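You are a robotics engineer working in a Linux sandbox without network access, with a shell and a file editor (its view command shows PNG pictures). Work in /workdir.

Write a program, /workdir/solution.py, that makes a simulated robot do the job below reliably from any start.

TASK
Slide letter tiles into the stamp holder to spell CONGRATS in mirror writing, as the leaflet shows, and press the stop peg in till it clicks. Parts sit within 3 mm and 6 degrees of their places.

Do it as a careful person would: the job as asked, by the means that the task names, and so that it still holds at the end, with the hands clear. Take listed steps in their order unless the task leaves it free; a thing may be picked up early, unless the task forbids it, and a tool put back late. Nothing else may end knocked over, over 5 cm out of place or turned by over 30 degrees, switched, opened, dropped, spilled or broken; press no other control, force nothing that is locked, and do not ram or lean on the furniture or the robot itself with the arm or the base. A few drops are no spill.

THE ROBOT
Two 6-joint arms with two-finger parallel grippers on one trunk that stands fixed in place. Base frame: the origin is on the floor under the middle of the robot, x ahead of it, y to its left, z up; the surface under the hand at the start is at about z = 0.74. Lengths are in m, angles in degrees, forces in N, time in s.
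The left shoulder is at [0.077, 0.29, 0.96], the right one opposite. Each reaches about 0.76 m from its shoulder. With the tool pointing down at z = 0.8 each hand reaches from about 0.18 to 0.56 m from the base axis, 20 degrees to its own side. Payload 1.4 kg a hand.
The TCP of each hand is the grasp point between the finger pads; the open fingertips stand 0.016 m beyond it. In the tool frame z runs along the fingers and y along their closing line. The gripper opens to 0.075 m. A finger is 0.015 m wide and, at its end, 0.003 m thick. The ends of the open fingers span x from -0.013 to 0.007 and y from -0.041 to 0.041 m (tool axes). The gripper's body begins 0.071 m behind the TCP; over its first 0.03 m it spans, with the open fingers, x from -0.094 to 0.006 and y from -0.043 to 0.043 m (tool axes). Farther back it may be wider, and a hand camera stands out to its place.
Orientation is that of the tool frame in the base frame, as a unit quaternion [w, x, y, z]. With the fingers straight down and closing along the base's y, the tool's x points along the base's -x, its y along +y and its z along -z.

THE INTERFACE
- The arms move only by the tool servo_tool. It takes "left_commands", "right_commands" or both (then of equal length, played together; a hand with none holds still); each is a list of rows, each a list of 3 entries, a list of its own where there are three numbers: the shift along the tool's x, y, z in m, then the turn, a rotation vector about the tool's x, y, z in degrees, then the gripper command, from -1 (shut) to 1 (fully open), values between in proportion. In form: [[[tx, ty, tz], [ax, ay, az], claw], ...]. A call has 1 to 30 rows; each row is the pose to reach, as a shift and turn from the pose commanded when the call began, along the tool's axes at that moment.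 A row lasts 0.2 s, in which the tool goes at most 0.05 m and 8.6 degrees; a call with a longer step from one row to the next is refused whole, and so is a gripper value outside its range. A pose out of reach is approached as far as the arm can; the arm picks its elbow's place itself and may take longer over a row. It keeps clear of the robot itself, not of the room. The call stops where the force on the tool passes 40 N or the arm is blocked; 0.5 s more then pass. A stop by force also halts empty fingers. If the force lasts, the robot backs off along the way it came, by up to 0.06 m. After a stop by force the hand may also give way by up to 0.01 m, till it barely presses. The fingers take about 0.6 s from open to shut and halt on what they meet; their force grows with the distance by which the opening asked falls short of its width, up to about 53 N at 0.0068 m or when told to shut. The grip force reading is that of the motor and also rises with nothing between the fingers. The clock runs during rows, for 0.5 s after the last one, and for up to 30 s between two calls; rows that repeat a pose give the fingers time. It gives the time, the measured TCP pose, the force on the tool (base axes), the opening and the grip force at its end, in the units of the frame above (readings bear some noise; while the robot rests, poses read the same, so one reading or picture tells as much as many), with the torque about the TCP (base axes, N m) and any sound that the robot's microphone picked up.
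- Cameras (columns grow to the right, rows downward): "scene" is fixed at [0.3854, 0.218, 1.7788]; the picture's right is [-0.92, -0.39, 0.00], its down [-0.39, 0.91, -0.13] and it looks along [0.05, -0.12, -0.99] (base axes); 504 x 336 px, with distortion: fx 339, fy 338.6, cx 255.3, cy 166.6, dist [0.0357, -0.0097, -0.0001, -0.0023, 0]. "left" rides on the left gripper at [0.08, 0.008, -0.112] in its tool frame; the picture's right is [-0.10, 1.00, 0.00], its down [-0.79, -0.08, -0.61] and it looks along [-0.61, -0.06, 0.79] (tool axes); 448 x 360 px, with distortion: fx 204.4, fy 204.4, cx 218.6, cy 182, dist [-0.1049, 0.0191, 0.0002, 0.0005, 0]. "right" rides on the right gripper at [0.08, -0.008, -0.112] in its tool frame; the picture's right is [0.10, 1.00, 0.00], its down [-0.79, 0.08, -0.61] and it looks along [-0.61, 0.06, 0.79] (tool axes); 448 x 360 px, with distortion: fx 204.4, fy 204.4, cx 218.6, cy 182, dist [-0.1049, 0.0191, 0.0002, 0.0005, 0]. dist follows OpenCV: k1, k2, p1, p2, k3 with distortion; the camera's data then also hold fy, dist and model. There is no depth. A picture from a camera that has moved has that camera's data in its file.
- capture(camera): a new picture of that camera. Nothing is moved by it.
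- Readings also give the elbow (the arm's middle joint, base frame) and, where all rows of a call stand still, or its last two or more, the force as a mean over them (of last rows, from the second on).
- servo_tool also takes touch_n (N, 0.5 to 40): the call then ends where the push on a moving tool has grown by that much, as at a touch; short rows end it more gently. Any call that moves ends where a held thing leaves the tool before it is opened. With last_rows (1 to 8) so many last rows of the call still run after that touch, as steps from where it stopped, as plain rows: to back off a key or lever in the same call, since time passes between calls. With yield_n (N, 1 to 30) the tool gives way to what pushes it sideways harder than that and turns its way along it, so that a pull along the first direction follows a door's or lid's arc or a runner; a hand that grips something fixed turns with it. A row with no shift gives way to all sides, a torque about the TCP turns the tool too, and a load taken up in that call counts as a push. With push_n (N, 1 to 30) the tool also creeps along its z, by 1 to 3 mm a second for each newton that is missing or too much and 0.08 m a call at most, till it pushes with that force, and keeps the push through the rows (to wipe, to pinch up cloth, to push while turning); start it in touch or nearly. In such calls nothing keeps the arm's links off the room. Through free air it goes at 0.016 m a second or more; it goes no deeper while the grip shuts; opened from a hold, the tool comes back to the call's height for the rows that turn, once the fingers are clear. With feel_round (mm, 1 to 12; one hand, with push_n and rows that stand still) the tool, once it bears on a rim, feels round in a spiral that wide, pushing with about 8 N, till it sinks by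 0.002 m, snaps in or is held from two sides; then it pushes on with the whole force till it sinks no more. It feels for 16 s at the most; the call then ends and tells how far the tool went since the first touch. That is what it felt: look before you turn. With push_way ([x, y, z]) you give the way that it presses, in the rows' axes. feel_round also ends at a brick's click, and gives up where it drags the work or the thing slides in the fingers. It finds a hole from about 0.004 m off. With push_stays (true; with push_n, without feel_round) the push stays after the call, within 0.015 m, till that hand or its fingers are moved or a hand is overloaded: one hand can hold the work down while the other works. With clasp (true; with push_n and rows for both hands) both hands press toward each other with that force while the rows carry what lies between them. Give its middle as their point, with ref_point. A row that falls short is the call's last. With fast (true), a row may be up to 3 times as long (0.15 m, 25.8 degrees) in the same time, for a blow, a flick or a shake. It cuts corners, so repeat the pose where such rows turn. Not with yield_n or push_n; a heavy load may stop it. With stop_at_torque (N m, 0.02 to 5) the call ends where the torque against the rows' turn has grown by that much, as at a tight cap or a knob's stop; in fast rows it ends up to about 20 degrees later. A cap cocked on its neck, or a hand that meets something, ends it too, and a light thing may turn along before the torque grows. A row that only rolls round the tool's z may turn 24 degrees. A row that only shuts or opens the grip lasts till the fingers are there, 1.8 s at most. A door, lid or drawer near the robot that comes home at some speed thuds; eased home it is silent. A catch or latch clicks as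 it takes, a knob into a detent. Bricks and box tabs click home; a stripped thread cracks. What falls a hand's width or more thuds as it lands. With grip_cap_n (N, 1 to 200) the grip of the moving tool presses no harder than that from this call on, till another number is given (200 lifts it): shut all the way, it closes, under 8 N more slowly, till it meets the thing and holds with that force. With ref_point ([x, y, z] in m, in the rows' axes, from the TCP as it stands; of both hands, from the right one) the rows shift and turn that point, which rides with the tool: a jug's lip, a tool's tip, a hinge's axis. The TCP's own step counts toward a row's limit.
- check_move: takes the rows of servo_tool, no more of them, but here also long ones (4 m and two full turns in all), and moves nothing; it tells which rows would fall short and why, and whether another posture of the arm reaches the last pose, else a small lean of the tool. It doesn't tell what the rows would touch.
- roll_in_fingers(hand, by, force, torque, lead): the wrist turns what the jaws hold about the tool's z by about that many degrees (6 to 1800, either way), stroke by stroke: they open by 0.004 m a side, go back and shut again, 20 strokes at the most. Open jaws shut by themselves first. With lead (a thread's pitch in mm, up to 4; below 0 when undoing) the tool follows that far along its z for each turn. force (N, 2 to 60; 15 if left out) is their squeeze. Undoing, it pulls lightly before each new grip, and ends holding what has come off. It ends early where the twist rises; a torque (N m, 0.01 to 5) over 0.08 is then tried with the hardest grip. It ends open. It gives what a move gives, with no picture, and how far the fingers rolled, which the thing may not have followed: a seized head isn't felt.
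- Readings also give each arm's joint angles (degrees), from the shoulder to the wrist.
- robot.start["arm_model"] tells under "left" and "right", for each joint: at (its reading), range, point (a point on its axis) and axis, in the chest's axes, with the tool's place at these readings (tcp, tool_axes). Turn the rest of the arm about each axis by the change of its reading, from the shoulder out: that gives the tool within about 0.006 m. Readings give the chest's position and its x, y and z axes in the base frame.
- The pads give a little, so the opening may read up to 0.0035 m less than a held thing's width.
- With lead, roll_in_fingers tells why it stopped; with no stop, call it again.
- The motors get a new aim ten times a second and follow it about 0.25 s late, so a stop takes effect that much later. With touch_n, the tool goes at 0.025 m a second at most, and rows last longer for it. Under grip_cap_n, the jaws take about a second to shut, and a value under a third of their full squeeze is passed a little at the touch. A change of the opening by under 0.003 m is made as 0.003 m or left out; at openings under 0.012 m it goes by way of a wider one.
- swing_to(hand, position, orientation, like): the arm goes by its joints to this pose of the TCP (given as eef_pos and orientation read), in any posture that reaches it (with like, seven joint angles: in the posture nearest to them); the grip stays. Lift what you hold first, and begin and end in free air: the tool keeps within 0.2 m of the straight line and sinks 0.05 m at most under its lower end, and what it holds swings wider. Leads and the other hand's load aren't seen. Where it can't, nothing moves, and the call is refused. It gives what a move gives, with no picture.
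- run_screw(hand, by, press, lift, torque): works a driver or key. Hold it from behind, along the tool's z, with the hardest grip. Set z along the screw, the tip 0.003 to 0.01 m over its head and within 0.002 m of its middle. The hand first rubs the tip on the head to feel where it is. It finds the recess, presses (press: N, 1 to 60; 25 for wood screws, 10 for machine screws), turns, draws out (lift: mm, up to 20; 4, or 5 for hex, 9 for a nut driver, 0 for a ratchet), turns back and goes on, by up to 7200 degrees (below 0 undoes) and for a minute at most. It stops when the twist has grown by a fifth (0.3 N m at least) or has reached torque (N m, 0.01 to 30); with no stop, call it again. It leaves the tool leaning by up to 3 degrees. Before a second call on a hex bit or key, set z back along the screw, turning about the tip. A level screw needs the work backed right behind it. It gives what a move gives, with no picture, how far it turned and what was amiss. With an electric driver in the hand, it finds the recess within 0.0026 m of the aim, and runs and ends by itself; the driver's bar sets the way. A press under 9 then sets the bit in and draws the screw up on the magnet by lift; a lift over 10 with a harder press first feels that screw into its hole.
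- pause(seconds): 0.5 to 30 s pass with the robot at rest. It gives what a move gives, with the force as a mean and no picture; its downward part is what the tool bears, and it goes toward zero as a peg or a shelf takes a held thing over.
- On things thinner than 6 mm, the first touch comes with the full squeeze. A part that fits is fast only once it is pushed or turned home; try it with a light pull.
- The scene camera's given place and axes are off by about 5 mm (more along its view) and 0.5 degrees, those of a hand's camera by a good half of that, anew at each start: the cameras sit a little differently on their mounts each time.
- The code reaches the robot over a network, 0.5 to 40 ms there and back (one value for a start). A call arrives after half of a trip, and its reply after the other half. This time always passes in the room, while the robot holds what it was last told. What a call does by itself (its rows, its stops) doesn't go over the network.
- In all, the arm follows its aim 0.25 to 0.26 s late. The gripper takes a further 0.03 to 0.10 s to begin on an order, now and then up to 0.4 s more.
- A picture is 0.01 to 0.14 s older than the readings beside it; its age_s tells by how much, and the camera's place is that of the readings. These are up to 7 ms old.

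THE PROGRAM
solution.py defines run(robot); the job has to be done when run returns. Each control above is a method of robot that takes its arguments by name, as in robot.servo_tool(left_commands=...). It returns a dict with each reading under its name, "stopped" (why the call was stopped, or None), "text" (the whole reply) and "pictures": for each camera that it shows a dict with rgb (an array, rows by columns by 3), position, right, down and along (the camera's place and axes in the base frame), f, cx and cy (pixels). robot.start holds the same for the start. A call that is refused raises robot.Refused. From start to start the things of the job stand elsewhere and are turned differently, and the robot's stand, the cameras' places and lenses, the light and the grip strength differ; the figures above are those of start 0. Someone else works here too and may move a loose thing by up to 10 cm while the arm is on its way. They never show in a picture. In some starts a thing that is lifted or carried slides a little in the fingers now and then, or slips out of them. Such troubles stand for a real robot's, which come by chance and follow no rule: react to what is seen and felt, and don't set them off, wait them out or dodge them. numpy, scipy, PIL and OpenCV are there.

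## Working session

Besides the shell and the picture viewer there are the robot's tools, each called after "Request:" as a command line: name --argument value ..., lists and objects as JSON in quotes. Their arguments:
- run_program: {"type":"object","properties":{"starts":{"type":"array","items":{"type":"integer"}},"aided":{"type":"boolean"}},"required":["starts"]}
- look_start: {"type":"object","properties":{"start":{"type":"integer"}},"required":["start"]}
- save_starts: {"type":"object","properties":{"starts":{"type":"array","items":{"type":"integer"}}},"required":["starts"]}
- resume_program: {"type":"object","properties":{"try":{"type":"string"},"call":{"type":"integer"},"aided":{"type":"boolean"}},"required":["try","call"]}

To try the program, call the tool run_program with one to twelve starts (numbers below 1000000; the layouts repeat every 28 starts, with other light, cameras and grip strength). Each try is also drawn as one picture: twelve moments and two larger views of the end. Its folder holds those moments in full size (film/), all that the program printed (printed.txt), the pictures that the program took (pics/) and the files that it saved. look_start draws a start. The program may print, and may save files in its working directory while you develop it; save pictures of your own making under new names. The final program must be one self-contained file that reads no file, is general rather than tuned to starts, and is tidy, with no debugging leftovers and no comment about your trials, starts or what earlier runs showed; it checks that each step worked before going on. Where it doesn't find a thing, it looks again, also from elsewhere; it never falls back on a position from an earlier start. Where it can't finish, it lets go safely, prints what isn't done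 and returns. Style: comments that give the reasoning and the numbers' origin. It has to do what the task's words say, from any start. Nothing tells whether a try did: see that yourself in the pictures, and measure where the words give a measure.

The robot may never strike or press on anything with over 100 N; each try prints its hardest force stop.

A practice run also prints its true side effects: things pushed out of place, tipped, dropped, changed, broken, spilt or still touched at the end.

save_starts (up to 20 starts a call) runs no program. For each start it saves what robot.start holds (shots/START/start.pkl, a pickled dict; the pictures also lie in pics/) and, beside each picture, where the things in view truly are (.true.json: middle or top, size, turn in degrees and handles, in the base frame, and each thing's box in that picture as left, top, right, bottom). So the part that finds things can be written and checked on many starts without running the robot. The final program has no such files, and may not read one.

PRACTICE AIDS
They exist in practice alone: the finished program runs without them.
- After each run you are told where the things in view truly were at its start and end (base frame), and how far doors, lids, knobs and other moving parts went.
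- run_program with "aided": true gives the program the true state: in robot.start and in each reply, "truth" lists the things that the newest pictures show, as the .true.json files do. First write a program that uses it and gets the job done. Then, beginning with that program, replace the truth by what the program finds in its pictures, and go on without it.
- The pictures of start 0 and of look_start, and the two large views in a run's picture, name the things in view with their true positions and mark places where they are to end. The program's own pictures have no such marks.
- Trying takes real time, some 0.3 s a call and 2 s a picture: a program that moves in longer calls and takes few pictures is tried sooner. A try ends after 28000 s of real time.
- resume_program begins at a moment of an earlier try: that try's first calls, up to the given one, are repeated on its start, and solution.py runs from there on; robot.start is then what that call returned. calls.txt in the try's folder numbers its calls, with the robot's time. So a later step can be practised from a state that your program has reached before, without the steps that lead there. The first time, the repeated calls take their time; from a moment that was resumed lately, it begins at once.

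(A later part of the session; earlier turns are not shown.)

Request:
run_program --starts '[286,285,352,270,273,260,263,283,308,315]'

```text
start 286: the program ran to its end; ended at 1210 s after 713 calls; force stops 0; side effects: none; picture: runs/057_start286/film.png
truly, at the start (base frame, m): stamp holder middle [0.525, 0.024, 0.751], turned 135.0 degrees; letter s tile middle [0.692, 0.139, 0.752], turned -130.0 degrees; letter t tile middle [0.485, 0.192, 0.752], turned -40.0 degrees; letter a tile middle [0.23, -0.117, 0.752], turned 121.0 degrees; letter r tile middle [0.612, 0.052, 0.752], turned 6.0 degrees; letter g tile middle [0.51, -0.157, 0.752], turned 33.0 degrees; letter n tile middle [0.332, 0.015, 0.752], turned -115.0 degrees; letter o tile middle [0.424, 0.168, 0.752], turned -13.0 degrees; letter c tile middle [0.587, 0.203, 0.752], turned -117.0 degrees; teal stop peg middle [0.31, -0.109, 0.761], turned 139.0 degrees; peg block middle [0.31, -0.109, 0.747], turned -131.0 degrees; letter y tile middle [0.438, -0.134, 0.752], turned -119.0 degrees; lemon bar middle [0.159, -0.265, 0.753], turned -139.0 degrees; red velvet bar middle [0.223, -0.329, 0.753], turned -126.0 degrees; blondie middle [0.156, -0.389, 0.753], turned -143.0 degrees; letter e tile middle [0.622, 0.148, 0.752], turned -144.0 degrees
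truly, at the end (base frame, m): stamp holder middle [0.525, 0.023, 0.751], turned 135.0 degrees; letter s tile middle [0.589, -0.04, 0.766], turned -45.0 degrees; letter t tile middle [0.574, -0.024, 0.766], turned 135.0 degrees; letter a tile middle [0.558, -0.009, 0.766], turned 135.0 degrees; letter r tile middle [0.542, 0.006, 0.766], turned 135.0 degrees; letter g tile middle [0.527, 0.021, 0.766], turned 135.0 degrees; letter n tile middle [0.511, 0.036, 0.766], turned -45.0 degrees; letter o tile middle [0.496, 0.052, 0.766], turned 135.0 degrees; letter c tile middle [0.48, 0.067, 0.766], turned 135.0 degrees; teal stop peg middle [0.463, 0.084, 0.761], turned -175.0 degrees; red velvet bar middle [0.223, -0.329, 0.753], turned -126.0 degrees; blondie middle [0.156, -0.389, 0.753], turned -143.0 degrees; lemon bar middle [0.159, -0.265, 0.753], turned -139.0 degrees; peg block middle [0.31, -0.109, 0.747], turned -130.0 degrees; letter y tile middle [0.438, -0.134, 0.752], turned -119.0 degrees

start 285: the program ran to its end; ended at 1194 s after 676 calls; force stops 0; side effects: none; picture: runs/057_start285/film.png
truly, at the start (base frame, m): stamp holder middle [0.525, 0.104, 0.751], turned -132.0 degrees; letter s tile middle [0.666, 0.038, 0.752], turned -162.0 degrees; letter t tile middle [0.495, -0.081, 0.752], turned -121.0 degrees; letter a tile middle [0.404, -0.052, 0.752], turned 9.0 degrees; letter r tile middle [0.289, -0.045, 0.752], turned 159.0 degrees; letter g tile middle [0.338, -0.16, 0.752], turned 20.0 degrees; letter n tile middle [0.581, -0.107, 0.752], turned -173.0 degrees; letter o tile middle [0.608, -0.025, 0.752], turned -88.0 degrees; letter c tile middle [0.369, -0.113, 0.752], turned 65.0 degrees;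 teal stop peg middle [0.247, -0.174, 0.761], turned 125.0 degrees; peg block middle [0.247, -0.174, 0.747], turned -145.0 degrees; letter y tile middle [0.438, -0.205, 0.752], turned -119.0 degrees; lemon bar middle [0.159, -0.336, 0.753], turned -139.0 degrees; letter e tile middle [0.622, 0.078, 0.752], turned -144.0 degrees; red velvet bar middle [0.223, -0.4, 0.753], turned -126.0 degrees; blondie middle [0.156, -0.46, 0.753], turned -143.0 degrees
truly, at the end (base frame, m): stamp holder middle [0.525, 0.104, 0.751], turned -132.0 degrees; letter s tile middle [0.585, 0.171, 0.766], turned -132.0 degrees; letter t tile middle [0.571, 0.155, 0.766], turned -132.0 degrees; letter a tile middle [0.556, 0.139, 0.766], turned -132.0 degrees; letter r tile middle [0.541, 0.122, 0.766], turned -132.0 degrees; letter g tile middle [0.526, 0.106, 0.766], turned -132.0 degrees; letter n tile middle [0.512, 0.09, 0.766], turned -132.0 degrees; letter o tile middle [0.497, 0.074, 0.766], turned -132.0 degrees; letter c tile middle [0.483, 0.058, 0.766], turned -132.0 degrees; teal stop peg middle [0.466, 0.04, 0.761], turned -35.0 degrees; red velvet bar middle [0.223, -0.4, 0.753], turned -126.0 degrees; lemon bar middle [0.159, -0.336, 0.753], turned -139.0 degrees; blondie middle [0.156, -0.46, 0.753], turned -143.0 degrees; peg block middle [0.248, -0.177, 0.747], turned -145.0 degrees; letter y tile middle [0.438, -0.205, 0.752], turned -119.0 degrees
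truly, parts that move: pink box inner wall turns from 90 (shut) to 0 (open) degrees: -0 at the start, -0 to -0 on the way, -0 at the end; pink box wall top turns from 90 (shut) to 0 (open) degrees: -0 at the start, -0 to -0 on the way, -0 at the end
T is not where it should be

start 352: the program ran to its end; ended at 1659 s after 921 calls; force stops 0; side effects: none; picture: runs/057_start352/film.png
truly, at the start (base frame, m): stamp holder middle [0.522, 0.008, 0.751], turned -127.0 degrees; letter s tile middle [0.739, 0.113, 0.752], turned -151.0 degrees; letter t tile middle [0.445, 0.125, 0.752], turned 148.0 degrees; letter a tile middle [0.535, -0.123, 0.752], turned 36.0 degrees; letter r tile middle [0.488, 0.089, 0.752], turned -5.0 degrees; letter g tile middle [0.702, 0.206, 0.752], turned 110.0 degrees; letter n tile middle [0.515, 0.152, 0.752], turned 0.0 degrees; letter o tile middle [0.571, -0.082, 0.752], turned 166.0 degrees; letter c tile middle [0.314, -0.046, 0.752], turned 102.0 degrees; teal stop peg middle [0.371, -0.097, 0.761], turned 109.0 degrees; peg block middle [0.371, -0.097, 0.747], turned -161.0 degrees; letter y tile middle [0.474, -0.17, 0.752], turned -119.0 degrees; lemon bar middle [0.194, -0.301, 0.753], turned -139.0 degrees; red velvet bar middle [0.258, -0.364, 0.753], turned -126.0 degrees; blondie middle [0.191, -0.424, 0.753], turned -143.0 degrees
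truly, at the end (base frame, m): stamp holder middle [0.522, 0.008, 0.751], turned -127.0 degrees; letter s tile middle [0.576, 0.08, 0.766], turned -127.0 degrees; letter t tile middle [0.563, 0.062, 0.766], turned -127.0 degrees; letter a tile middle [0.55, 0.045, 0.766], turned -127.0 degrees; letter r tile middle [0.536, 0.028, 0.766], turned -127.0 degrees; letter g tile middle [0.523, 0.01, 0.766], turned -127.0 degrees; letter n tile middle [0.51, -0.007, 0.766], turned 53.0 degrees; letter o tile middle [0.497, -0.025, 0.766], turned -127.0 degrees; letter c tile middle [0.484, -0.042, 0.766], turned -127.0 degrees; teal stop peg middle [0.469, -0.061, 0.761], turned 161.0 degrees; red velvet bar middle [0.258, -0.364, 0.753], turned -126.0 degrees; lemon bar middle [0.194, -0.301, 0.753], turned -139.0 degrees; blondie middle [0.191, -0.424, 0.753], turned -143.0 degrees; letter y tile middle [0.474, -0.17, 0.752], turned -119.0 degrees; peg block middle [0.371, -0.097, 0.747], turned -161.0 degrees
truly, parts that move: pink box inner wall turns from 90 (shut) to 0 (open) degrees: -0 at the start, -0 to -0 on the way, -0 at the end
the way to S has changed

start 270: the program ran to its end; ended at 1201 s after 685 calls; force stops 0; side effects: none; picture: runs/057_start270/film.png
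truly, at the start (base frame, m): stamp holder middle [0.41, 0.071, 0.751], turned -121.0 degrees; letter s tile middle [0.66, 0.102, 0.752], turned -164.0 degrees; letter t tile middle [0.355, -0.107, 0.752], turned 30.0 degrees; letter a tile middle [0.477, -0.084, 0.752], turned -100.0 degrees; letter r tile middle [0.601, -0.05, 0.752], turned 24.0 degrees; letter g tile middle [0.178, -0.203, 0.752], turned 159.0 degrees; letter n tile middle [0.407, -0.059, 0.752], turned 130.0 degrees; letter o tile middle [0.606, 0.266, 0.752], turned -91.0 degrees; letter c tile middle [0.708, 0.134, 0.752], turned 42.0 degrees; teal stop peg middle [0.229, -0.16, 0.761], turned 112.0 degrees; letter y tile middle [0.403, -0.17, 0.752], turned -119.0 degrees; peg block middle [0.229, -0.16, 0.747], turned -158.0 degrees; red velvet bar middle [0.187, -0.364, 0.753], turned -126.0 degrees; letter e tile middle [0.587, 0.113, 0.752], turned -144.0 degrees; stamp leaflet middle [0.757, -0.17, 0.873], turned -136.0 degrees
truly, at the end (base frame, m): stamp holder middle [0.41, 0.072, 0.751], turned -121.0 degrees; letter s tile middle [0.455, 0.149, 0.766], turned 59.0 degrees; letter t tile middle [0.445, 0.13, 0.766], turned -121.0 degrees; letter a tile middle [0.434, 0.111, 0.766], turned -121.0 degrees; letter r tile middle [0.423, 0.093, 0.766], turned -121.0 degrees; letter g tile middle [0.411, 0.074, 0.766], turned -121.0 degrees; letter n tile middle [0.4, 0.055, 0.766], turned 59.0 degrees; letter o tile middle [0.389, 0.036, 0.766], turned -121.0 degrees; letter c tile middle [0.378, 0.018, 0.766], turned -121.0 degrees; teal stop peg middle [0.365, -0.003, 0.761], turned -41.0 degrees; red velvet bar middle [0.187, -0.364, 0.753], turned -126.0 degrees; peg block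 middle [0.229, -0.159, 0.747], turned -158.0 degrees; letter y tile middle [0.403, -0.17, 0.752], turned -119.0 degrees
truly, parts that move: pink box front wall turns from 90 (shut) to 0 (open) degrees: -0 at the start, -0 to -0 on the way, -0 at the end
C did not follow the fingers
C did not follow the fingers

start 273: the program ran to its end; ended at 1305 s after 731 calls; force stops 0; side effects: none; picture: runs/057_start273/film.png
truly, at the start (base frame, m): stamp holder middle [0.389, 0.099, 0.751], turned -146.0 degrees; letter s tile middle [0.624, -0.054, 0.752], turned -123.0 degrees; letter t tile middle [0.448, 0.003, 0.752], turned 37.0 degrees; letter a tile middle [0.292, -0.06, 0.752], turned -142.0 degrees; letter r tile middle [0.728, 0.132, 0.752], turned 18.0 degrees; letter g tile middle [0.538, 0.03, 0.752], turned 148.0 degrees; letter n tile middle [0.296, -0.198, 0.752], turned -151.0 degrees; letter o tile middle [0.463, -0.079, 0.752], turned -78.0 degrees; letter c tile middle [0.664, 0.156, 0.752], turned -45.0 degrees; teal stop peg middle [0.366, -0.096, 0.761], turned 152.0 degrees; peg block middle [0.366, -0.096, 0.747], turned -118.0 degrees; letter y tile middle [0.403, -0.17, 0.752], turned -119.0 degrees; red velvet bar middle [0.187, -0.364, 0.753], turned -126.0 degrees; letter e tile middle [0.587, 0.113, 0.752], turned -144.0 degrees; stamp leaflet middle [0.705, -0.185, 0.873], turned -131.0 degrees
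truly, at the end (base frame, m): stamp holder middle [0.389, 0.099, 0.751], turned -146.0 degrees; letter s tile middle [0.464, 0.15, 0.766], turned -146.0 degrees; letter t tile middle [0.446, 0.137, 0.766], turned -146.0 degrees; letter a tile middle [0.428, 0.125, 0.766], turned -146.0 degrees; letter r tile middle [0.41, 0.113, 0.766], turned -146.0 degrees; letter g tile middle [0.392, 0.1, 0.766], turned -146.0 degrees; letter n tile middle [0.373, 0.088, 0.766], turned -146.0 degrees; letter o tile middle [0.356, 0.076, 0.766], turned 34.0 degrees; letter c tile middle [0.338, 0.064, 0.766], turned -146.0 degrees; teal stop peg middle [0.318, 0.05, 0.761], turned 141.0 degrees; red velvet bar middle [0.187, -0.364, 0.753], turned -126.0 degrees; lemon bar middle [0.124, -0.301, 0.753], turned -139.0 degrees; blondie middle [0.12, -0.424, 0.753], turned -143.0 degrees; letter y tile middle [0.403, -0.17, 0.752], turned -119.0 degrees; brownie middle [0.057, -0.361, 0.753], turned -130.0 degrees
S stopped short of its place
A is not where it should be

start 260: the program ran to its end; ended at 1092 s after 634 calls; force stops 0; side effects: none; picture: runs/057_start260/film.png
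truly, at the start (base frame, m): stamp holder middle [0.431, 0.024, 0.751], turned 159.0 degrees; letter s tile middle [0.572, -0.061, 0.752], turned -135.0 degrees; letter t tile middle [0.344, -0.12, 0.752], turned 137.0 degrees; letter a tile middle [0.409, -0.11, 0.752], turned 58.0 degrees; letter r tile middle [0.492, -0.136, 0.752], turned -55.0 degrees; letter g tile middle [0.176, -0.238, 0.752], turned -37.0 degrees; letter n tile middle [0.249, -0.291, 0.752], turned 56.0 degrees; letter o tile middle [0.608, 0.007, 0.752], turned -119.0 degrees; letter c tile middle [0.606, 0.14, 0.752], turned 45.0 degrees; teal stop peg middle [0.24, -0.086, 0.761], turned 117.0 degrees; letter y tile middle [0.368, -0.205, 0.752], turned -119.0 degrees; peg block middle [0.24, -0.086, 0.747], turned -153.0 degrees; stamp leaflet middle [0.608, -0.233, 0.873], turned -133.0 degrees; letter e tile middle [0.552, 0.078, 0.752], turned -144.0 degrees
truly, at the end (base frame, m): stamp holder middle [0.431, 0.024, 0.751], turned 159.0 degrees; letter s tile middle [0.515, -0.008, 0.766], turned 159.0 degrees; letter t tile middle [0.495, -0.001, 0.766], turned 159.0 degrees; letter a tile middle [0.475, 0.007, 0.766], turned 159.0 degrees; letter r tile middle [0.454, 0.015, 0.766], turned 159.0 degrees; letter g tile middle [0.434, 0.023, 0.766], turned 159.0 degrees; letter n tile middle [0.414, 0.03, 0.766], turned -21.0 degrees; letter o tile middle [0.393, 0.038, 0.766], turned 159.0 degrees; letter c tile middle [0.373, 0.046, 0.766], turned 159.0 degrees; teal stop peg middle [0.35, 0.055, 0.761], turned 126.0 degrees; letter y tile middle [0.368, -0.205, 0.752], turned -119.0 degrees; stamp leaflet middle [0.608, -0.233, 0.873], turned -133.0 degrees

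start 263: the program ran to its end; ended at 1189 s after 707 calls; force stops 0; side effects: none; picture: runs/057_start263/film.png
truly, at the start (base frame, m): stamp holder middle [0.465, 0.056, 0.751], turned 44.0 degrees; letter s tile middle [0.715, 0.059, 0.752], turned -139.0 degrees; letter t tile middle [0.339, -0.165, 0.752], turned 14.0 degrees; letter a tile middle [0.354, -0.052, 0.752], turned 102.0 degrees; letter r tile middle [0.509, 0.189, 0.752], turned 120.0 degrees; letter g tile middle [0.565, 0.022, 0.752], turned 103.0 degrees; letter n tile middle [0.489, -0.1, 0.752], turned -140.0 degrees; letter o tile middle [0.531, -0.051, 0.752], turned -86.0 degrees; letter c tile middle [0.435, 0.181, 0.752], turned 132.0 degrees; teal stop peg middle [0.262, -0.08, 0.761], turned 142.0 degrees; peg block middle [0.262, -0.08, 0.747], turned -128.0 degrees; letter y tile middle [0.438, -0.134, 0.752], turned -119.0 degrees; lemon bar middle [0.159, -0.265, 0.753], turned -139.0 degrees; red velvet bar middle [0.223, -0.329, 0.753], turned -126.0 degrees; letter e tile middle [0.622, 0.148, 0.752], turned -144.0 degrees; blondie middle [0.156, -0.389, 0.753], turned -143.0 degrees
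truly, at the end (base frame, m): stamp holder middle [0.465, 0.056, 0.751], turned 44.0 degrees; letter s tile middle [0.4, -0.007, 0.766], turned -136.0 degrees; letter t tile middle [0.416, 0.008, 0.766], turned 44.0 degrees; letter a tile middle [0.431, 0.023, 0.766], turned 44.0 degrees; letter r tile middle [0.447, 0.038, 0.766], turned 44.0 degrees; letter g tile middle [0.462, 0.054, 0.766], turned 44.0 degrees; letter n tile middle [0.478, 0.069, 0.766], turned -136.0 degrees; letter o tile middle [0.494, 0.084, 0.766], turned 44.0 degrees; letter c tile middle [0.51, 0.099, 0.766], turned 44.0 degrees; teal stop peg middle [0.527, 0.116, 0.761], turned -81.0 degrees; red velvet bar middle [0.223, -0.329, 0.753], turned -126.0 degrees; blondie middle [0.156, -0.389, 0.753], turned -143.0 degrees; lemon bar middle [0.159, -0.265, 0.753], turned -139.0 degrees
truly, parts that move: pink box front wall turns from 90 (shut) to 0 (open) degrees: -0 at the start, -0 to -0 on the way, -0 at the end; pink box inner wall turns from 90 (shut) to 0 (open) degrees: -0 at the start, -0 to -0 on the way, -0 at the end
R is not where it should be

start 283: the program ran to its end; ended at 1087 s after 625 calls; force stops 0; side effects: none; picture: runs/057_start283/film.png
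truly, at the start (base frame, m): stamp holder middle [0.473, -0.127, 0.751], turned 51.0 degrees; letter s tile middle [0.69, -0.146, 0.752], turned -156.0 degrees; letter t tile middle [0.373, -0.078, 0.752], turned -6.0 degrees; letter a tile middle [0.541, 0.014, 0.752], turned 24.0 degrees; letter r tile middle [0.423, -0.027, 0.752], turned -123.0 degrees; letter g tile middle [0.312, -0.309, 0.752], turned -59.0 degrees; letter n tile middle [0.524, -0.185, 0.752], turned -173.0 degrees; letter o tile middle [0.585, -0.211, 0.752], turned -53.0 degrees; letter c tile middle [0.458, 0.067, 0.752], turned -22.0 degrees; teal stop peg middle [0.34, -0.226, 0.761], turned 153.0 degrees; peg block middle [0.34, -0.226, 0.747], turned -117.0 degrees; letter y tile middle [0.438, -0.276, 0.752], turned -119.0 degrees; lemon bar middle [0.159, -0.407, 0.753], turned -139.0 degrees; red velvet bar middle [0.223, -0.47, 0.753], turned -126.0 degrees; blondie middle [0.156, -0.53, 0.753], turned -143.0 degrees; stamp leaflet middle [0.751, -0.321, 0.873], turned -136.0 degrees
truly, at the end (base frame, m): stamp holder middle [0.473, -0.127, 0.751], turned 51.0 degrees; letter s tile middle [0.417, -0.197, 0.766], turned -129.0 degrees; letter t tile middle [0.43, -0.18, 0.766], turned 51.0 degrees; letter a tile middle [0.444, -0.163, 0.766], turned 51.0 degrees; letter r tile middle [0.458, -0.146, 0.766], turned 51.0 degrees; letter g tile middle [0.472, -0.129, 0.766], turned 51.0 degrees; letter n tile middle [0.485, -0.112, 0.766], turned -129.0 degrees; letter o tile middle [0.499, -0.095, 0.766], turned 51.0 degrees; letter c tile middle [0.513, -0.078, 0.766], turned 51.0 degrees; teal stop peg middle [0.528, -0.059, 0.761], turned -112.0 degrees; peg block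 middle [0.34, -0.227, 0.747], turned -117.0 degrees; red velvet bar middle [0.223, -0.47, 0.753], turned -126.0 degrees; lemon bar middle [0.159, -0.407, 0.753], turned -139.0 degrees; letter y tile middle [0.438, -0.276, 0.752], turned -119.0 degrees; blondie middle [0.156, -0.53, 0.753], turned -143.0 degrees
truly, parts that move: pink box inner wall turns from 90 (shut) to 0 (open) degrees: -0 at the start, -0 to -0 on the way, -0 at the end

start 308: the program ran to its end; ended at 1232 s after 743 calls; force stops 0; side effects: none; picture: runs/057_start308/film.png
truly, at the start (base frame, m): stamp holder middle [0.432, 0.091, 0.751], turned 32.0 degrees; letter s tile middle [0.624, 0.032, 0.752], turned -102.0 degrees; letter t tile middle [0.496, -0.103, 0.752], turned -137.0 degrees; letter a tile middle [0.438, -0.083, 0.752], turned -20.0 degrees; letter r tile middle [0.571, 0.216, 0.752], turned -128.0 degrees; letter g tile middle [0.471, -0.026, 0.752], turned 163.0 degrees; letter n tile middle [0.303, -0.156, 0.752], turned 180.0 degrees; letter o tile middle [0.692, 0.064, 0.752], turned 55.0 degrees; letter c tile middle [0.553, -0.087, 0.752], turned -36.0 degrees; teal stop peg middle [0.283, -0.232, 0.761], turned 175.0 degrees; red velvet bar middle [0.152, -0.4, 0.753], turned -126.0 degrees; peg block middle [0.283, -0.232, 0.747], turned -95.0 degrees; letter e tile middle [0.552, 0.078, 0.752], turned -144.0 degrees; letter y tile middle [0.368, -0.205, 0.752], turned -119.0 degrees; pink box inner wall middle [-0.02, -0.501, 0.741], turned to -0.0 degrees (shut 90.0, open 0.0); pink box wall top middle [-0.04, -0.521, 0.741], turned to -0.0 degrees (shut 90.0, open 0.0)
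truly, at the end (base frame, m): stamp holder middle [0.432, 0.091, 0.751], turned 32.0 degrees; letter s tile middle [0.355, 0.044, 0.766], turned -148.0 degrees; letter t tile middle [0.374, 0.055, 0.766], turned 32.0 degrees; letter a tile middle [0.392, 0.067, 0.766], turned 32.0 degrees; letter r tile middle [0.411, 0.078, 0.766], turned 32.0 degrees; letter g tile middle [0.429, 0.09, 0.766], turned 32.0 degrees; letter n tile middle [0.448, 0.101, 0.766], turned -148.0 degrees; letter o tile middle [0.466, 0.112, 0.766], turned 32.0 degrees; letter c tile middle [0.485, 0.124, 0.766], turned 32.0 degrees; teal stop peg middle [0.505, 0.137, 0.761], turned -67.0 degrees; peg block middle [0.28, -0.231, 0.747], turned -96.0 degrees; red velvet bar middle [0.152, -0.4, 0.753], turned -126.0 degrees; letter y tile middle [0.368, -0.205, 0.752], turned -119.0 degrees
truly, parts that move: pink box inner wall turns from 90 (shut) to 0 (open) degrees: -0 at the start, -0 to -0 on the way, -0 at the end; pink box wall top turns from 90 (shut) to 0 (open) degrees: -0 at the start, -0 to -0 on the way, -0 at the end
O is not where it should be

start 315: the program ran to its end; ended at 1602 s after 932 calls; force stops 0; side effects: none; picture: runs/057_start315/film.png
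truly, at the start (base frame, m): stamp holder middle [0.627, 0.096, 0.751], turned -31.0 degrees; letter s tile middle [0.464, -0.039, 0.752], turned -97.0 degrees; letter t tile middle [0.271, -0.117, 0.752], turned -110.0 degrees; letter a tile middle [0.533, -0.014, 0.752], turned -72.0 degrees; letter r tile middle [0.227, -0.025, 0.752], turned 124.0 degrees; letter g tile middle [0.395, 0.113, 0.752], turned -82.0 degrees; letter n tile middle [0.382, -0.114, 0.752], turned -140.0 degrees; letter o tile middle [0.39, -0.213, 0.752], turned 130.0 degrees; letter c tile middle [0.283, -0.054, 0.752], turned -84.0 degrees; teal stop peg middle [0.278, -0.275, 0.761], turned 145.0 degrees; letter y tile middle [0.332, -0.24, 0.752], turned -119.0 degrees; peg block middle [0.278, -0.275, 0.747], turned -125.0 degrees; letter e tile middle [0.516, 0.042, 0.752], turned -144.0 degrees; stamp leaflet middle [0.678, -0.24, 0.873], turned -143.0 degrees
truly, at the end (base frame, m): stamp holder middle [0.624, 0.092, 0.751], turned -31.0 degrees; letter s tile middle [0.549, 0.138, 0.766], turned -31.0 degrees; letter t tile middle [0.568, 0.127, 0.766], turned -31.0 degrees; letter a tile middle [0.586, 0.115, 0.766], turned -31.0 degrees; letter r tile middle [0.605, 0.104, 0.766], turned -31.0 degrees; letter g tile middle [0.624, 0.093, 0.766], turned -31.0 degrees; letter n tile middle [0.643, 0.081, 0.766], turned -31.0 degrees; letter o tile middle [0.662, 0.07, 0.766], turned 148.0 degrees; letter c tile middle [0.681, 0.059, 0.766], turned -32.0 degrees; teal stop peg middle [0.7, 0.047, 0.762], turned -156.0 degrees; letter y tile middle [0.332, -0.24, 0.752], turned -119.0 degrees
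the peg did not click
the peg did not click
the peg did not click
the peg did not click
peg is not where it should be
```

```bash
cd /workdir; ls runs | tail -15; ls runs/057_start315; cat runs/057_start315/printed.txt; cmp solution.py dev/main.py && echo same
```

```text
052_start258
053_start240
054_start324
055_start240
056_start240
057_start260
057_start263
057_start270
057_start273
057_start283
057_start285
057_start286
057_start308
057_start315
057_start352
calls.txt
film
film.png
pics
printed.txt
solution.py
the peg did not click
the peg did not click
the peg did not click
the peg did not click
peg is not where it should be
same
```

```bash
cd /workdir; tail -150 runs/057_start315/calls.txt | cut -c1-200
```

```text
783 1374.5 s servo_tool
784 1376.3 s servo_tool
785 1377.4 s pause
786 1378.4 s pause
787 1380.7 s servo_tool
788 1381.5 s swing_to
789 1382.5 s pause
790 1383.6 s pause
791 1383.6 s capture
792 1387.4 s servo_tool
793 1388.4 s pause
794 1388.5 s capture
795 1391.8 s servo_tool
796 1392.8 s pause
797 1392.9 s capture
798 1394.6 s servo_tool
799 1396.2 s servo_tool
800 1397.7 s servo_tool
801 1399.2 s servo_tool
802 1400.3 s pause
803 1400.3 s capture
804 1403.0 s servo_tool
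805 1404.1 s pause
806 1404.1 s capture
807 1407.5 s servo_tool
808 1410.4 s servo_tool
809 1413.4 s servo_tool
810 1416.3 s servo_tool
811 1419.2 s servo_tool
812 1422.2 s servo_tool
813 1424.2 s servo_tool
814 1425.2 s pause
815 1426.2 s pause
816 1428.4 s servo_tool
817 1429.1 s swing_to
818 1430.2 s pause
819 1431.2 s pause
820 1431.2 s capture
821 1435.0 s servo_tool
822 1436.1 s pause
823 1437.1 s pause
824 1437.1 s capture
825 1440.1 s servo_tool
826 1441.1 s pause
827 1442.1 s pause
828 1442.1 s capture
829 1443.9 s servo_tool
830 1445.4 s servo_tool
831 1447.0 s servo_tool
832 1448.5 s servo_tool
833 1450.1 s servo_tool
834 1451.1 s pause
835 1451.1 s capture
836 1452.9 s servo_tool
837 1454.0 s pause
838 1454.0 s capture
839 1457.2 s servo_tool
840 1458.2 s pause
841 1458.2 s capture
842 1461.8 s servo_tool
843 1464.7 s servo_tool
844 1467.7 s servo_tool
845 1470.6 s servo_tool
846 1473.5 s servo_tool
847 1476.5 s servo_tool
848 1478.4 s servo_tool
849 1479.4 s pause
850 1480.5 s pause
851 1482.6 s servo_tool
852 1483.4 s swing_to
853 1484.4 s pause
854 1485.4 s pause
855 1485.4 s capture
856 1489.7 s servo_tool
857 1490.7 s pause
858 1490.7 s capture
859 1493.1 s servo_tool
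860 1494.1 s pause
861 1494.1 s capture
862 1495.9 s servo_tool
863 1497.4 s servo_tool
864 1498.5 s pause
865 1498.5 s capture
866 1500.3 s servo_tool
867 1501.8 s servo_tool
868 1503.4 s servo_tool
869 1504.9 s servo_tool
870 1505.9 s pause
871 1506.0 s capture
872 1507.7 s servo_tool
873 1508.8 s pause
874 1508.8 s capture
875 1510.6 s servo_tool
876 1513.3 s servo_tool
877 1514.3 s pause
878 1514.3 s capture
879 1517.7 s servo_tool
880 1520.7 s servo_tool
881 1523.6 s servo_tool
882 1526.5 s servo_tool
883 1529.5 s servo_tool
884 1532.4 s servo_tool
885 1534.5 s servo_tool
886 1536.5 s servo_tool
887 1538.4 s servo_tool
888 1539.4 s pause
889 1539.5 s capture
890 1540.8 s pause
891 1542.7 s servo_tool
892 1543.5 s swing_to
893 1544.5 s pause
894 1544.5 s capture
895 1549.2 s servo_tool
896 1550.2 s pause
897 1550.3 s capture
898 1551.6 s pause
899 1551.6 s capture
900 1556.8 s servo_tool
901 1557.8 s pause
902 1557.9 s capture
903 1560.7 s servo_tool
904 1561.8 s pause
905 1561.8 s capture
906 1563.6 s servo_tool
907 1564.6 s pause
908 1564.7 s capture
909 1566.1 s servo_tool
910 1567.4 s servo_tool
911 1568.7 s servo_tool
912 1570.1 s servo_tool
913 1571.4 s servo_tool
914 1572.8 s servo_tool
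915 1574.1 s servo_tool
916 1575.5 s servo_tool
917 1576.8 s servo_tool
918 1578.1 s servo_tool
919 1579.5 s servo_tool
920 1580.8 s servo_tool
921 1582.2 s servo_tool
922 1583.5 s servo_tool
923 1584.8 s servo_tool
924 1586.2 s servo_tool
925 1587.9 s servo_tool
926 1589.1 s servo_tool
927 1591.2 s servo_tool
928 1592.2 s pause
929 1592.3 s capture
930 1599.2 s servo_tool
931 1601.3 s servo_tool
932 1602.0 s swing_to
```

View /workdir/runs/057_start315/film.png

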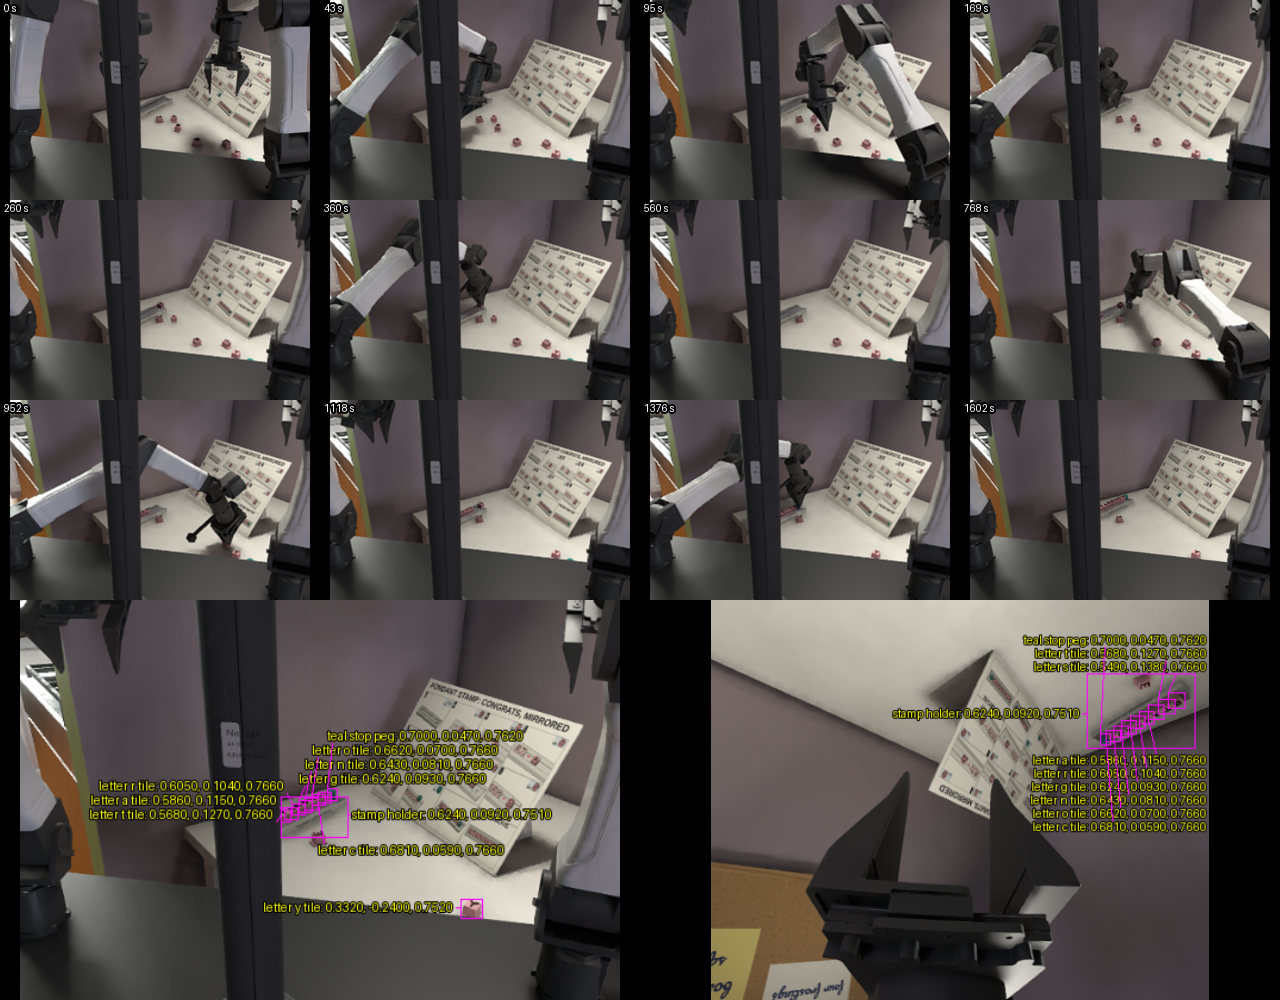

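```bash
cd /workdir; grep -n "def \|^class " dev/parts/g_job.py; ls runs/057_start315/pics | grep png | tail -50 | tr '\n' ' '
```

```text
15:class Job:
16:    def __init__(self, robot):
27:    def tool(self, arm):
30:    def glide(self, arm, tool, step=10):
33:    def rise(self, arm, height=28):
36:    def travel(self, arm, tool):
39:    def fold(self, arm, q):
43:    def park(self, arm):
54:    def use(self, hand):
58:    def settle(self, arm, goal, point, tolerance):
76:    def flex(self, arm, point, force):
83:    def snap(self, arm):
91:    def confirm(self, arm, *names):
102:    def lose(self, name, pose):
107:    def survey(self):
132:    def search(self, name):
158:    def approach(self, arm, name, hold, back, point, opening):
186:    def clasp(self, arm, name, hold, opening):
192:    def draw(self, goal):
218:    def make_handy(self):
226:    def restore(self):
237:    def take(self, name):
269:    def drag(self, name):
284:    def stroke(self, name, rest):
316:    def put_down(self, arm, name, pose):
325:    def stand_down(self, arm, name):
334:    def seat(self, name):
342:        def goal(z, x=0):
345:        def tool(z, x=0):
377:    def felt(self, arm, name):
384:    def let_go(self, arm, name, pose, spread):
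391:    def press(self, arm, name):
411:    def slide(self, name):
417:        def goal(x, z=0):
452:    def recover(self):
471:    def put_back(self, arm, name):
482:    def clicked(self):
485:    def advance(self, name):
508:    def finish(self, name):
521:    def run(self):
540:def run(robot):
705_right.png 713_left.png 718_left.png 723_left.png 727_left.png 730_left.png 739_left.png 742_left.png 744_left.png 747_left.png 754_left.png 762_left.png 765_left.png 777_left.png 780_left.png 783_left.png 786_left.png 796_left.png 807_left.png 811_left.png 819_left.png 822_left.png 832_left.png 835_left.png 850_left.png 853_left.png 856_left.png 862_left.png 865_left.png 879_left.png 883_left.png 887_left.png 895_left.png 898_left.png 901_left.png 915_left.png 918_left.png 921_left.png 925_left.png 931_left.png 934_left.png 938_left.png 950_left.png 955_left.png 958_left.png 960_left.png 963_left.png 966_left.png 969_left.png 990_left.png 
```

```bash
cd /workdir; sed -n 55,100p dev/parts/g_job.py; sed -n 325,545p dev/parts/g_job.py
```

```text
        self.park(self.arms["left" if hand == "right" else "right"])
        return self.arms[hand]

    def settle(self, arm, goal, point, tolerance):
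        """Nudge a frame that rides on the tool to the goal; tells whether it was there already.

        The joints stick and slip, so only those few are moved that help the most.
        """
        for nudges in range(8):
            miss = twist(inv(self.tool(arm) @ point) @ goal) / tolerance
            if np.abs(miss).max() < 1:
                break
            moves = jacobian(arm.hand, arm.q, point) / np.reshape(tolerance, (6, 1))
            steps = np.zeros((len(SUBSETS), 6))
            for step, some in zip(steps, SUBSETS):
                best = np.linalg.lstsq(moves[:, some], miss, rcond=None)[0]
                step[some] = np.sign(best) * np.maximum(np.abs(best), LEAST_STEP[some])
            scatter = (steps != 0) @ (LEAST_STEP / 3 * norm(moves.T)) ** 2
            arm.nudge(steps[np.argmin(norm(miss - steps @ moves.T) ** 2 + scatter)])
        return nudges == 0

    def flex(self, arm, point, force):
        """How far each joint's command must run ahead for a force (N) at a point of the tool."""
        moves = self.tool(arm)[:3, :3] @ jacobian(arm.hand, arm.q, frame(point))[:3]
        return np.degrees(force @ moves) / 1000 / STIFFNESS

    # ---- looking

    def snap(self, arm):
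        arm.rest()
        reply = self.robot.capture(camera=arm.hand)
        arm.listen(reply)
        self.picture = Picture(reply["pictures"][arm.hand], arm)
        self.views.append(View(reply["pictures"][arm.hand], arm))
        return self.world.update(self.picture)

    def confirm(self, arm, *names):
        """Take a picture, and make sure that it shows these things where they should be."""
        shares = self.snap(arm)
        for name in names:
            if shares.get(name, 0) <= SEEN:
                if name == "holder":
                    self.holder_lost = True
                elif self.world.carrier(name) != arm.hand:
                    self.lose(name, self.world.pose(name))
                raise Trouble(f"{name} is not where it should be")
    def stand_down(self, arm, name):
        """Stand a held tile where the next grip can seat it."""
        pose = self.plan.stopover(arm.hand, name)
        self.travel(arm, raised(pose, 25) @ inv(self.world.local(name)))
        self.snap(arm)
        if self.plan.room_at(pose[None, :3, 3], [name])[0] > 26:  # nothing has turned up there
            self.put_down(arm, name, pose)
            self.confirm(arm, name)

    def seat(self, name):
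        """Bring a held thing over its seat and put it in."""
        world, arm = self.world, self.use(self.world.carrier(name))
        costs = self.plan.seating(arm.hand, name, inv(world.local(name))[None], 0)
        if np.isinf(costs).all() or (self.fumbles >= 2 and name != "peg"):  # not with this grip
            return self.put_back(arm, name) if name == "peg" else self.stand_down(arm, name)
        seat = self.plan.seats(name)[costs.argmin()]

        def goal(z, x=0):
            return world.pose("holder") @ frame((x, 0, z)) @ seat

        def tool(z, x=0):
            return goal(z, x) @ inv(world.local(name))

        # It is lined up 4 mm above the hole's rim, or the bay's walls. The knob passes
        # the last tile by under 2 mm, so it comes down a little farther off.
        above, aside, tolerance = ((PIN + 4, 4, PEG_TOLERANCE) if name == "peg"
                                   else (8, 0, TILE_TOLERANCE))
        self.travel(arm, tool(above + 22, aside))
        self.confirm(arm, "holder", name)
        for _ in range(3):
            self.glide(arm, tool(above, aside), 6)
            for _ in range(4):
                self.confirm(arm, "holder", name)
                if self.settle(arm, goal(above), world.local(name), tolerance):
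                    break
            arm.clicked = False  # only a click from now on counts
            self.glide(arm, tool(PIN - 5 if name == "peg" else -2), 3)
            x, y, z = self.felt(arm, name)
            if name == "peg":
                # The pin has 1.5 mm of play in the hole's mouth, which is about 1 mm deep.
                play = 2 if z < FLOOR - 0.5 else 1.3
                if np.hypot(x - HOLE, y) < play and self.press(arm, name):
                    return self.let_go(arm, name, seat, (0.2, 0.2, 1, 0, 0, 0))
                if self.felt(arm, name)[2] > FLOOR - 3:  # the pin stands beside the hole
                    world.touch(name, arm.hand, arm.q, arm.aim, FLOOR)
            elif z > WALL_TOP - 1:
                world.touch(name, arm.hand, arm.q, arm.aim, WALL_TOP)
            elif x < END - 2 and abs(y) < 3.5:
                pose = frame((x - SET_X) * X) @ seat
                return self.let_go(arm, name, pose, (1.5, 0.7, 0, 0, 0, 2))
        raise Trouble(f"{name} did not go into its seat")

    def felt(self, arm, name):
        """Look at a held thing that has touched the holder; gives its place there."""
        self.world.shake(name, 0.5, 0.5)
        self.world.shake("holder", 0.3, 0.2)
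        self.confirm(arm, "holder", name)
        return (inv(self.world.pose("holder")) @ self.world.pose(name, self.tool(arm)))[:3, 3]

    def let_go(self, arm, name, pose, spread):
        """Leave a thing at a pose in the holder."""
        self.world.put(name, pose, spread, "holder")
        arm.grip(NARROW)
        self.rise(arm)
        self.confirm(arm, name)

    def press(self, arm, name):
        """Press the held peg down, ever harder, till it clicks; False if it stands on the rim.

        In the hole it gives by over 1 mm between 9 and 18 N. On the rim it does not, and
        a harder push would tip it between the jaws.
        """
        q, flex = arm.q, self.flex(arm, self.world.local(name)[:3, 3], -Z)
        heights, stuck = [], False
        with contextlib.suppress(Trouble):  # the robot stops the arm at a reading of 40 N
            for force in range(9, 37, 3):
                arm.thrust(q, flex, force)
                heights.append(self.tool(arm)[2, 3])
                stuck = force >= 18 + 6 * self.plan.doubt and np.ptp(heights) < 0.6
                if arm.clicked or stuck:
                    break
            arm.relax()
        if not arm.clicked and not stuck:
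            raise Trouble("the peg did not click")
        return arm.clicked

    def slide(self, name):
        """Push a tile along the slot, up against the stop or the tile before it."""
        world = self.world
        hand, pusher = self.plan.push(name)
        arm = self.use(hand)

        def goal(x, z=0):
            return world.pose("holder") @ frame((x, 0, FLOOR + z))

        arm.opening = WIDE
        self.travel(arm, goal(world.local(name)[0, 3] + RUN_UP, 30) @ pusher)
        self.confirm(arm, "holder", name)
        arm.grip(0)
        x = world.local(name)[0, 3] + RUN_UP
        self.glide(arm, goal(x, 16) @ pusher, 6)
        self.settle(arm, goal(x, 16), inv(pusher), (3, 2.5, 4, 4, 4, 5))
        self.glide(arm, goal(x) @ pusher, 6)
        # The soft arm turns 25 mm into about 10 N, too little to shift the holder if
        # the tile jams; 18 mm past its place press it home.
        before = np.inf
        while x < before - 3:
            self.glide(arm, goal(max(x - 25, PLACES[name] - 18)) @ pusher, 8)
            before, x = x, (inv(world.pose("holder")) @ self.tool(arm) @ inv(pusher))[0, 3]
        world.put(name, frame((max(x, PLACES[name]), 0, FLOOR)), (3, 0.5, 0, 0, 0, 1), "holder")
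        world.shake("holder", 1, 0.5)
        self.glide(arm, goal(x + 6) @ pusher, 6)
        self.rise(arm, 35)
        arm.opening = WIDE
        self.travel(arm, self.plan.overlook(hand, arm.q, name))
        self.confirm(arm, "holder")
        world.find_in_holder(self.picture, name)
        self.confirm(arm, name)
        x = world.local(name)[0, 3]
        if x > LIP_END + HALF - 2:  # not yet under the lips, so it can be lifted out
            self.jammed = name
        if x > PLACES[name] + min(1.5 + self.plan.doubt, 3):
            raise Trouble(f"{name} stopped short of its place")
        # From now on its letter helps to place the holder.
        world.put(name, frame((PLACES[name], 0, FLOOR)), (0.5, 0.5, 0, 0, 0, 0.5), "holder")
        self.done.add(name)

    def recover(self):
        """Lift the working hand clear, and find out whether it still holds its thing."""
        self.upset = False
        for arm in self.arms.values():
            if arm.parked:
                continue
            arm.rest()
            name = self.world.held(arm.hand)
            if name and not (arm.opening == 0 and 15 < arm.width < 34):
                self.lose(name, self.world.pose(name, self.tool(arm)))
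            elif name:
                self.world.shake(name, 4, 10)
                self.fumbles += 1
            if not self.world.held(arm.hand) and arm.opening == 0 and arm.width > 5:
                arm.grip(min(arm.width + 16, FULL_WIDTH))
            self.rise(arm, np.clip(85 - self.tool(arm)[2, 3], 0, 45))
            arm.swing(arm.q)
            self.snap(arm)

    def put_back(self, arm, name):
        """Take a held thing back to where it stood, closely enough for the peg's pin."""
        world, pose = self.world, self.taken_from[name]
        self.travel(arm, raised(pose, 30) @ inv(world.local(name)))
        self.snap(arm)
        self.glide(arm, raised(pose, PIN + 4) @ inv(world.local(name)), 6)
        self.settle(arm, raised(pose, PIN + 4), world.local(name), PEG_TOLERANCE)
        self.put_down(arm, name, pose)

    # ---- the order of things

    def clicked(self):
        return any(arm.clicked for arm in self.arms.values())

    def advance(self, name):
        """Take the next step towards having a thing in its place."""
        carrier = self.world.carrier(name)
        if self.upset:
            self.recover()
        elif self.holder_lost:
            self.survey()
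        elif name == "holder":
            self.restore()
        elif carrier in SIDE:
            self.seat(name)
        elif self.draws:
            self.make_handy()
        elif carrier is None:
            self.search(name)
        elif carrier == "holder" and name == "peg" and self.clicked():
            self.done.add(name)
        elif carrier == "room" or name in ("peg", self.jammed):
            self.jammed = None
            self.take(name)
        else:
            self.slide(name)

    def finish(self, name):
        """Work on a thing till it is in its place, or till eight steps have failed."""
        self.plan.doubt = 0
        for _ in range(40):
            try:
                self.advance(name)
            except Trouble as trouble:
                print(trouble)
                self.plan.doubt, self.upset = self.plan.doubt + 0.5, True
            if name in self.done or self.plan.doubt >= 4:
                break
        return name in self.done

    def run(self):
        """Go through the leaflet's steps. However they end, empty the hands and fold them away."""
        parts = [*WORD, "peg"]
        if not all(self.finish(name) for name in parts):
            print("Not put in:", ", ".join(name for name in parts if name not in self.done))
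        elif not self.finish("holder"):
            print("The holder is loaded, but not back where it stood")
        if self.upset:
            with contextlib.suppress(Trouble):
                self.recover()
        for hand in SIDE:
            with contextlib.suppress(Trouble):
                if self.world.held(hand):
                    self.put_back(self.use(hand), self.world.held(hand))
        for arm in self.arms.values():
            with contextlib.suppress(Trouble):
                self.park(arm)


def run(robot):
    Job(robot).run()
```

```bash
cd /workdir; python - <<'E'
from PIL import Image, ImageDraw
names="777 783 786 807 811 832 835 862 865 883 887 918 921 925 938 950".split()
W=Image.new('RGB',(4*400,4*300))
for i,n in enumerate(names):
    im=Image.open(f'runs/057_start315/pics/{n}_left.png').convert('RGB').crop((140,130,300,250)).resize((400,300),Image.LANCZOS)
    ImageDraw.Draw(im).text((4,4),n,fill=(255,255,0))
    W.paste(im,(i%4*400,i//4*300))
W.save('/tmp/m.png')
E
```

```text
(no output)
```

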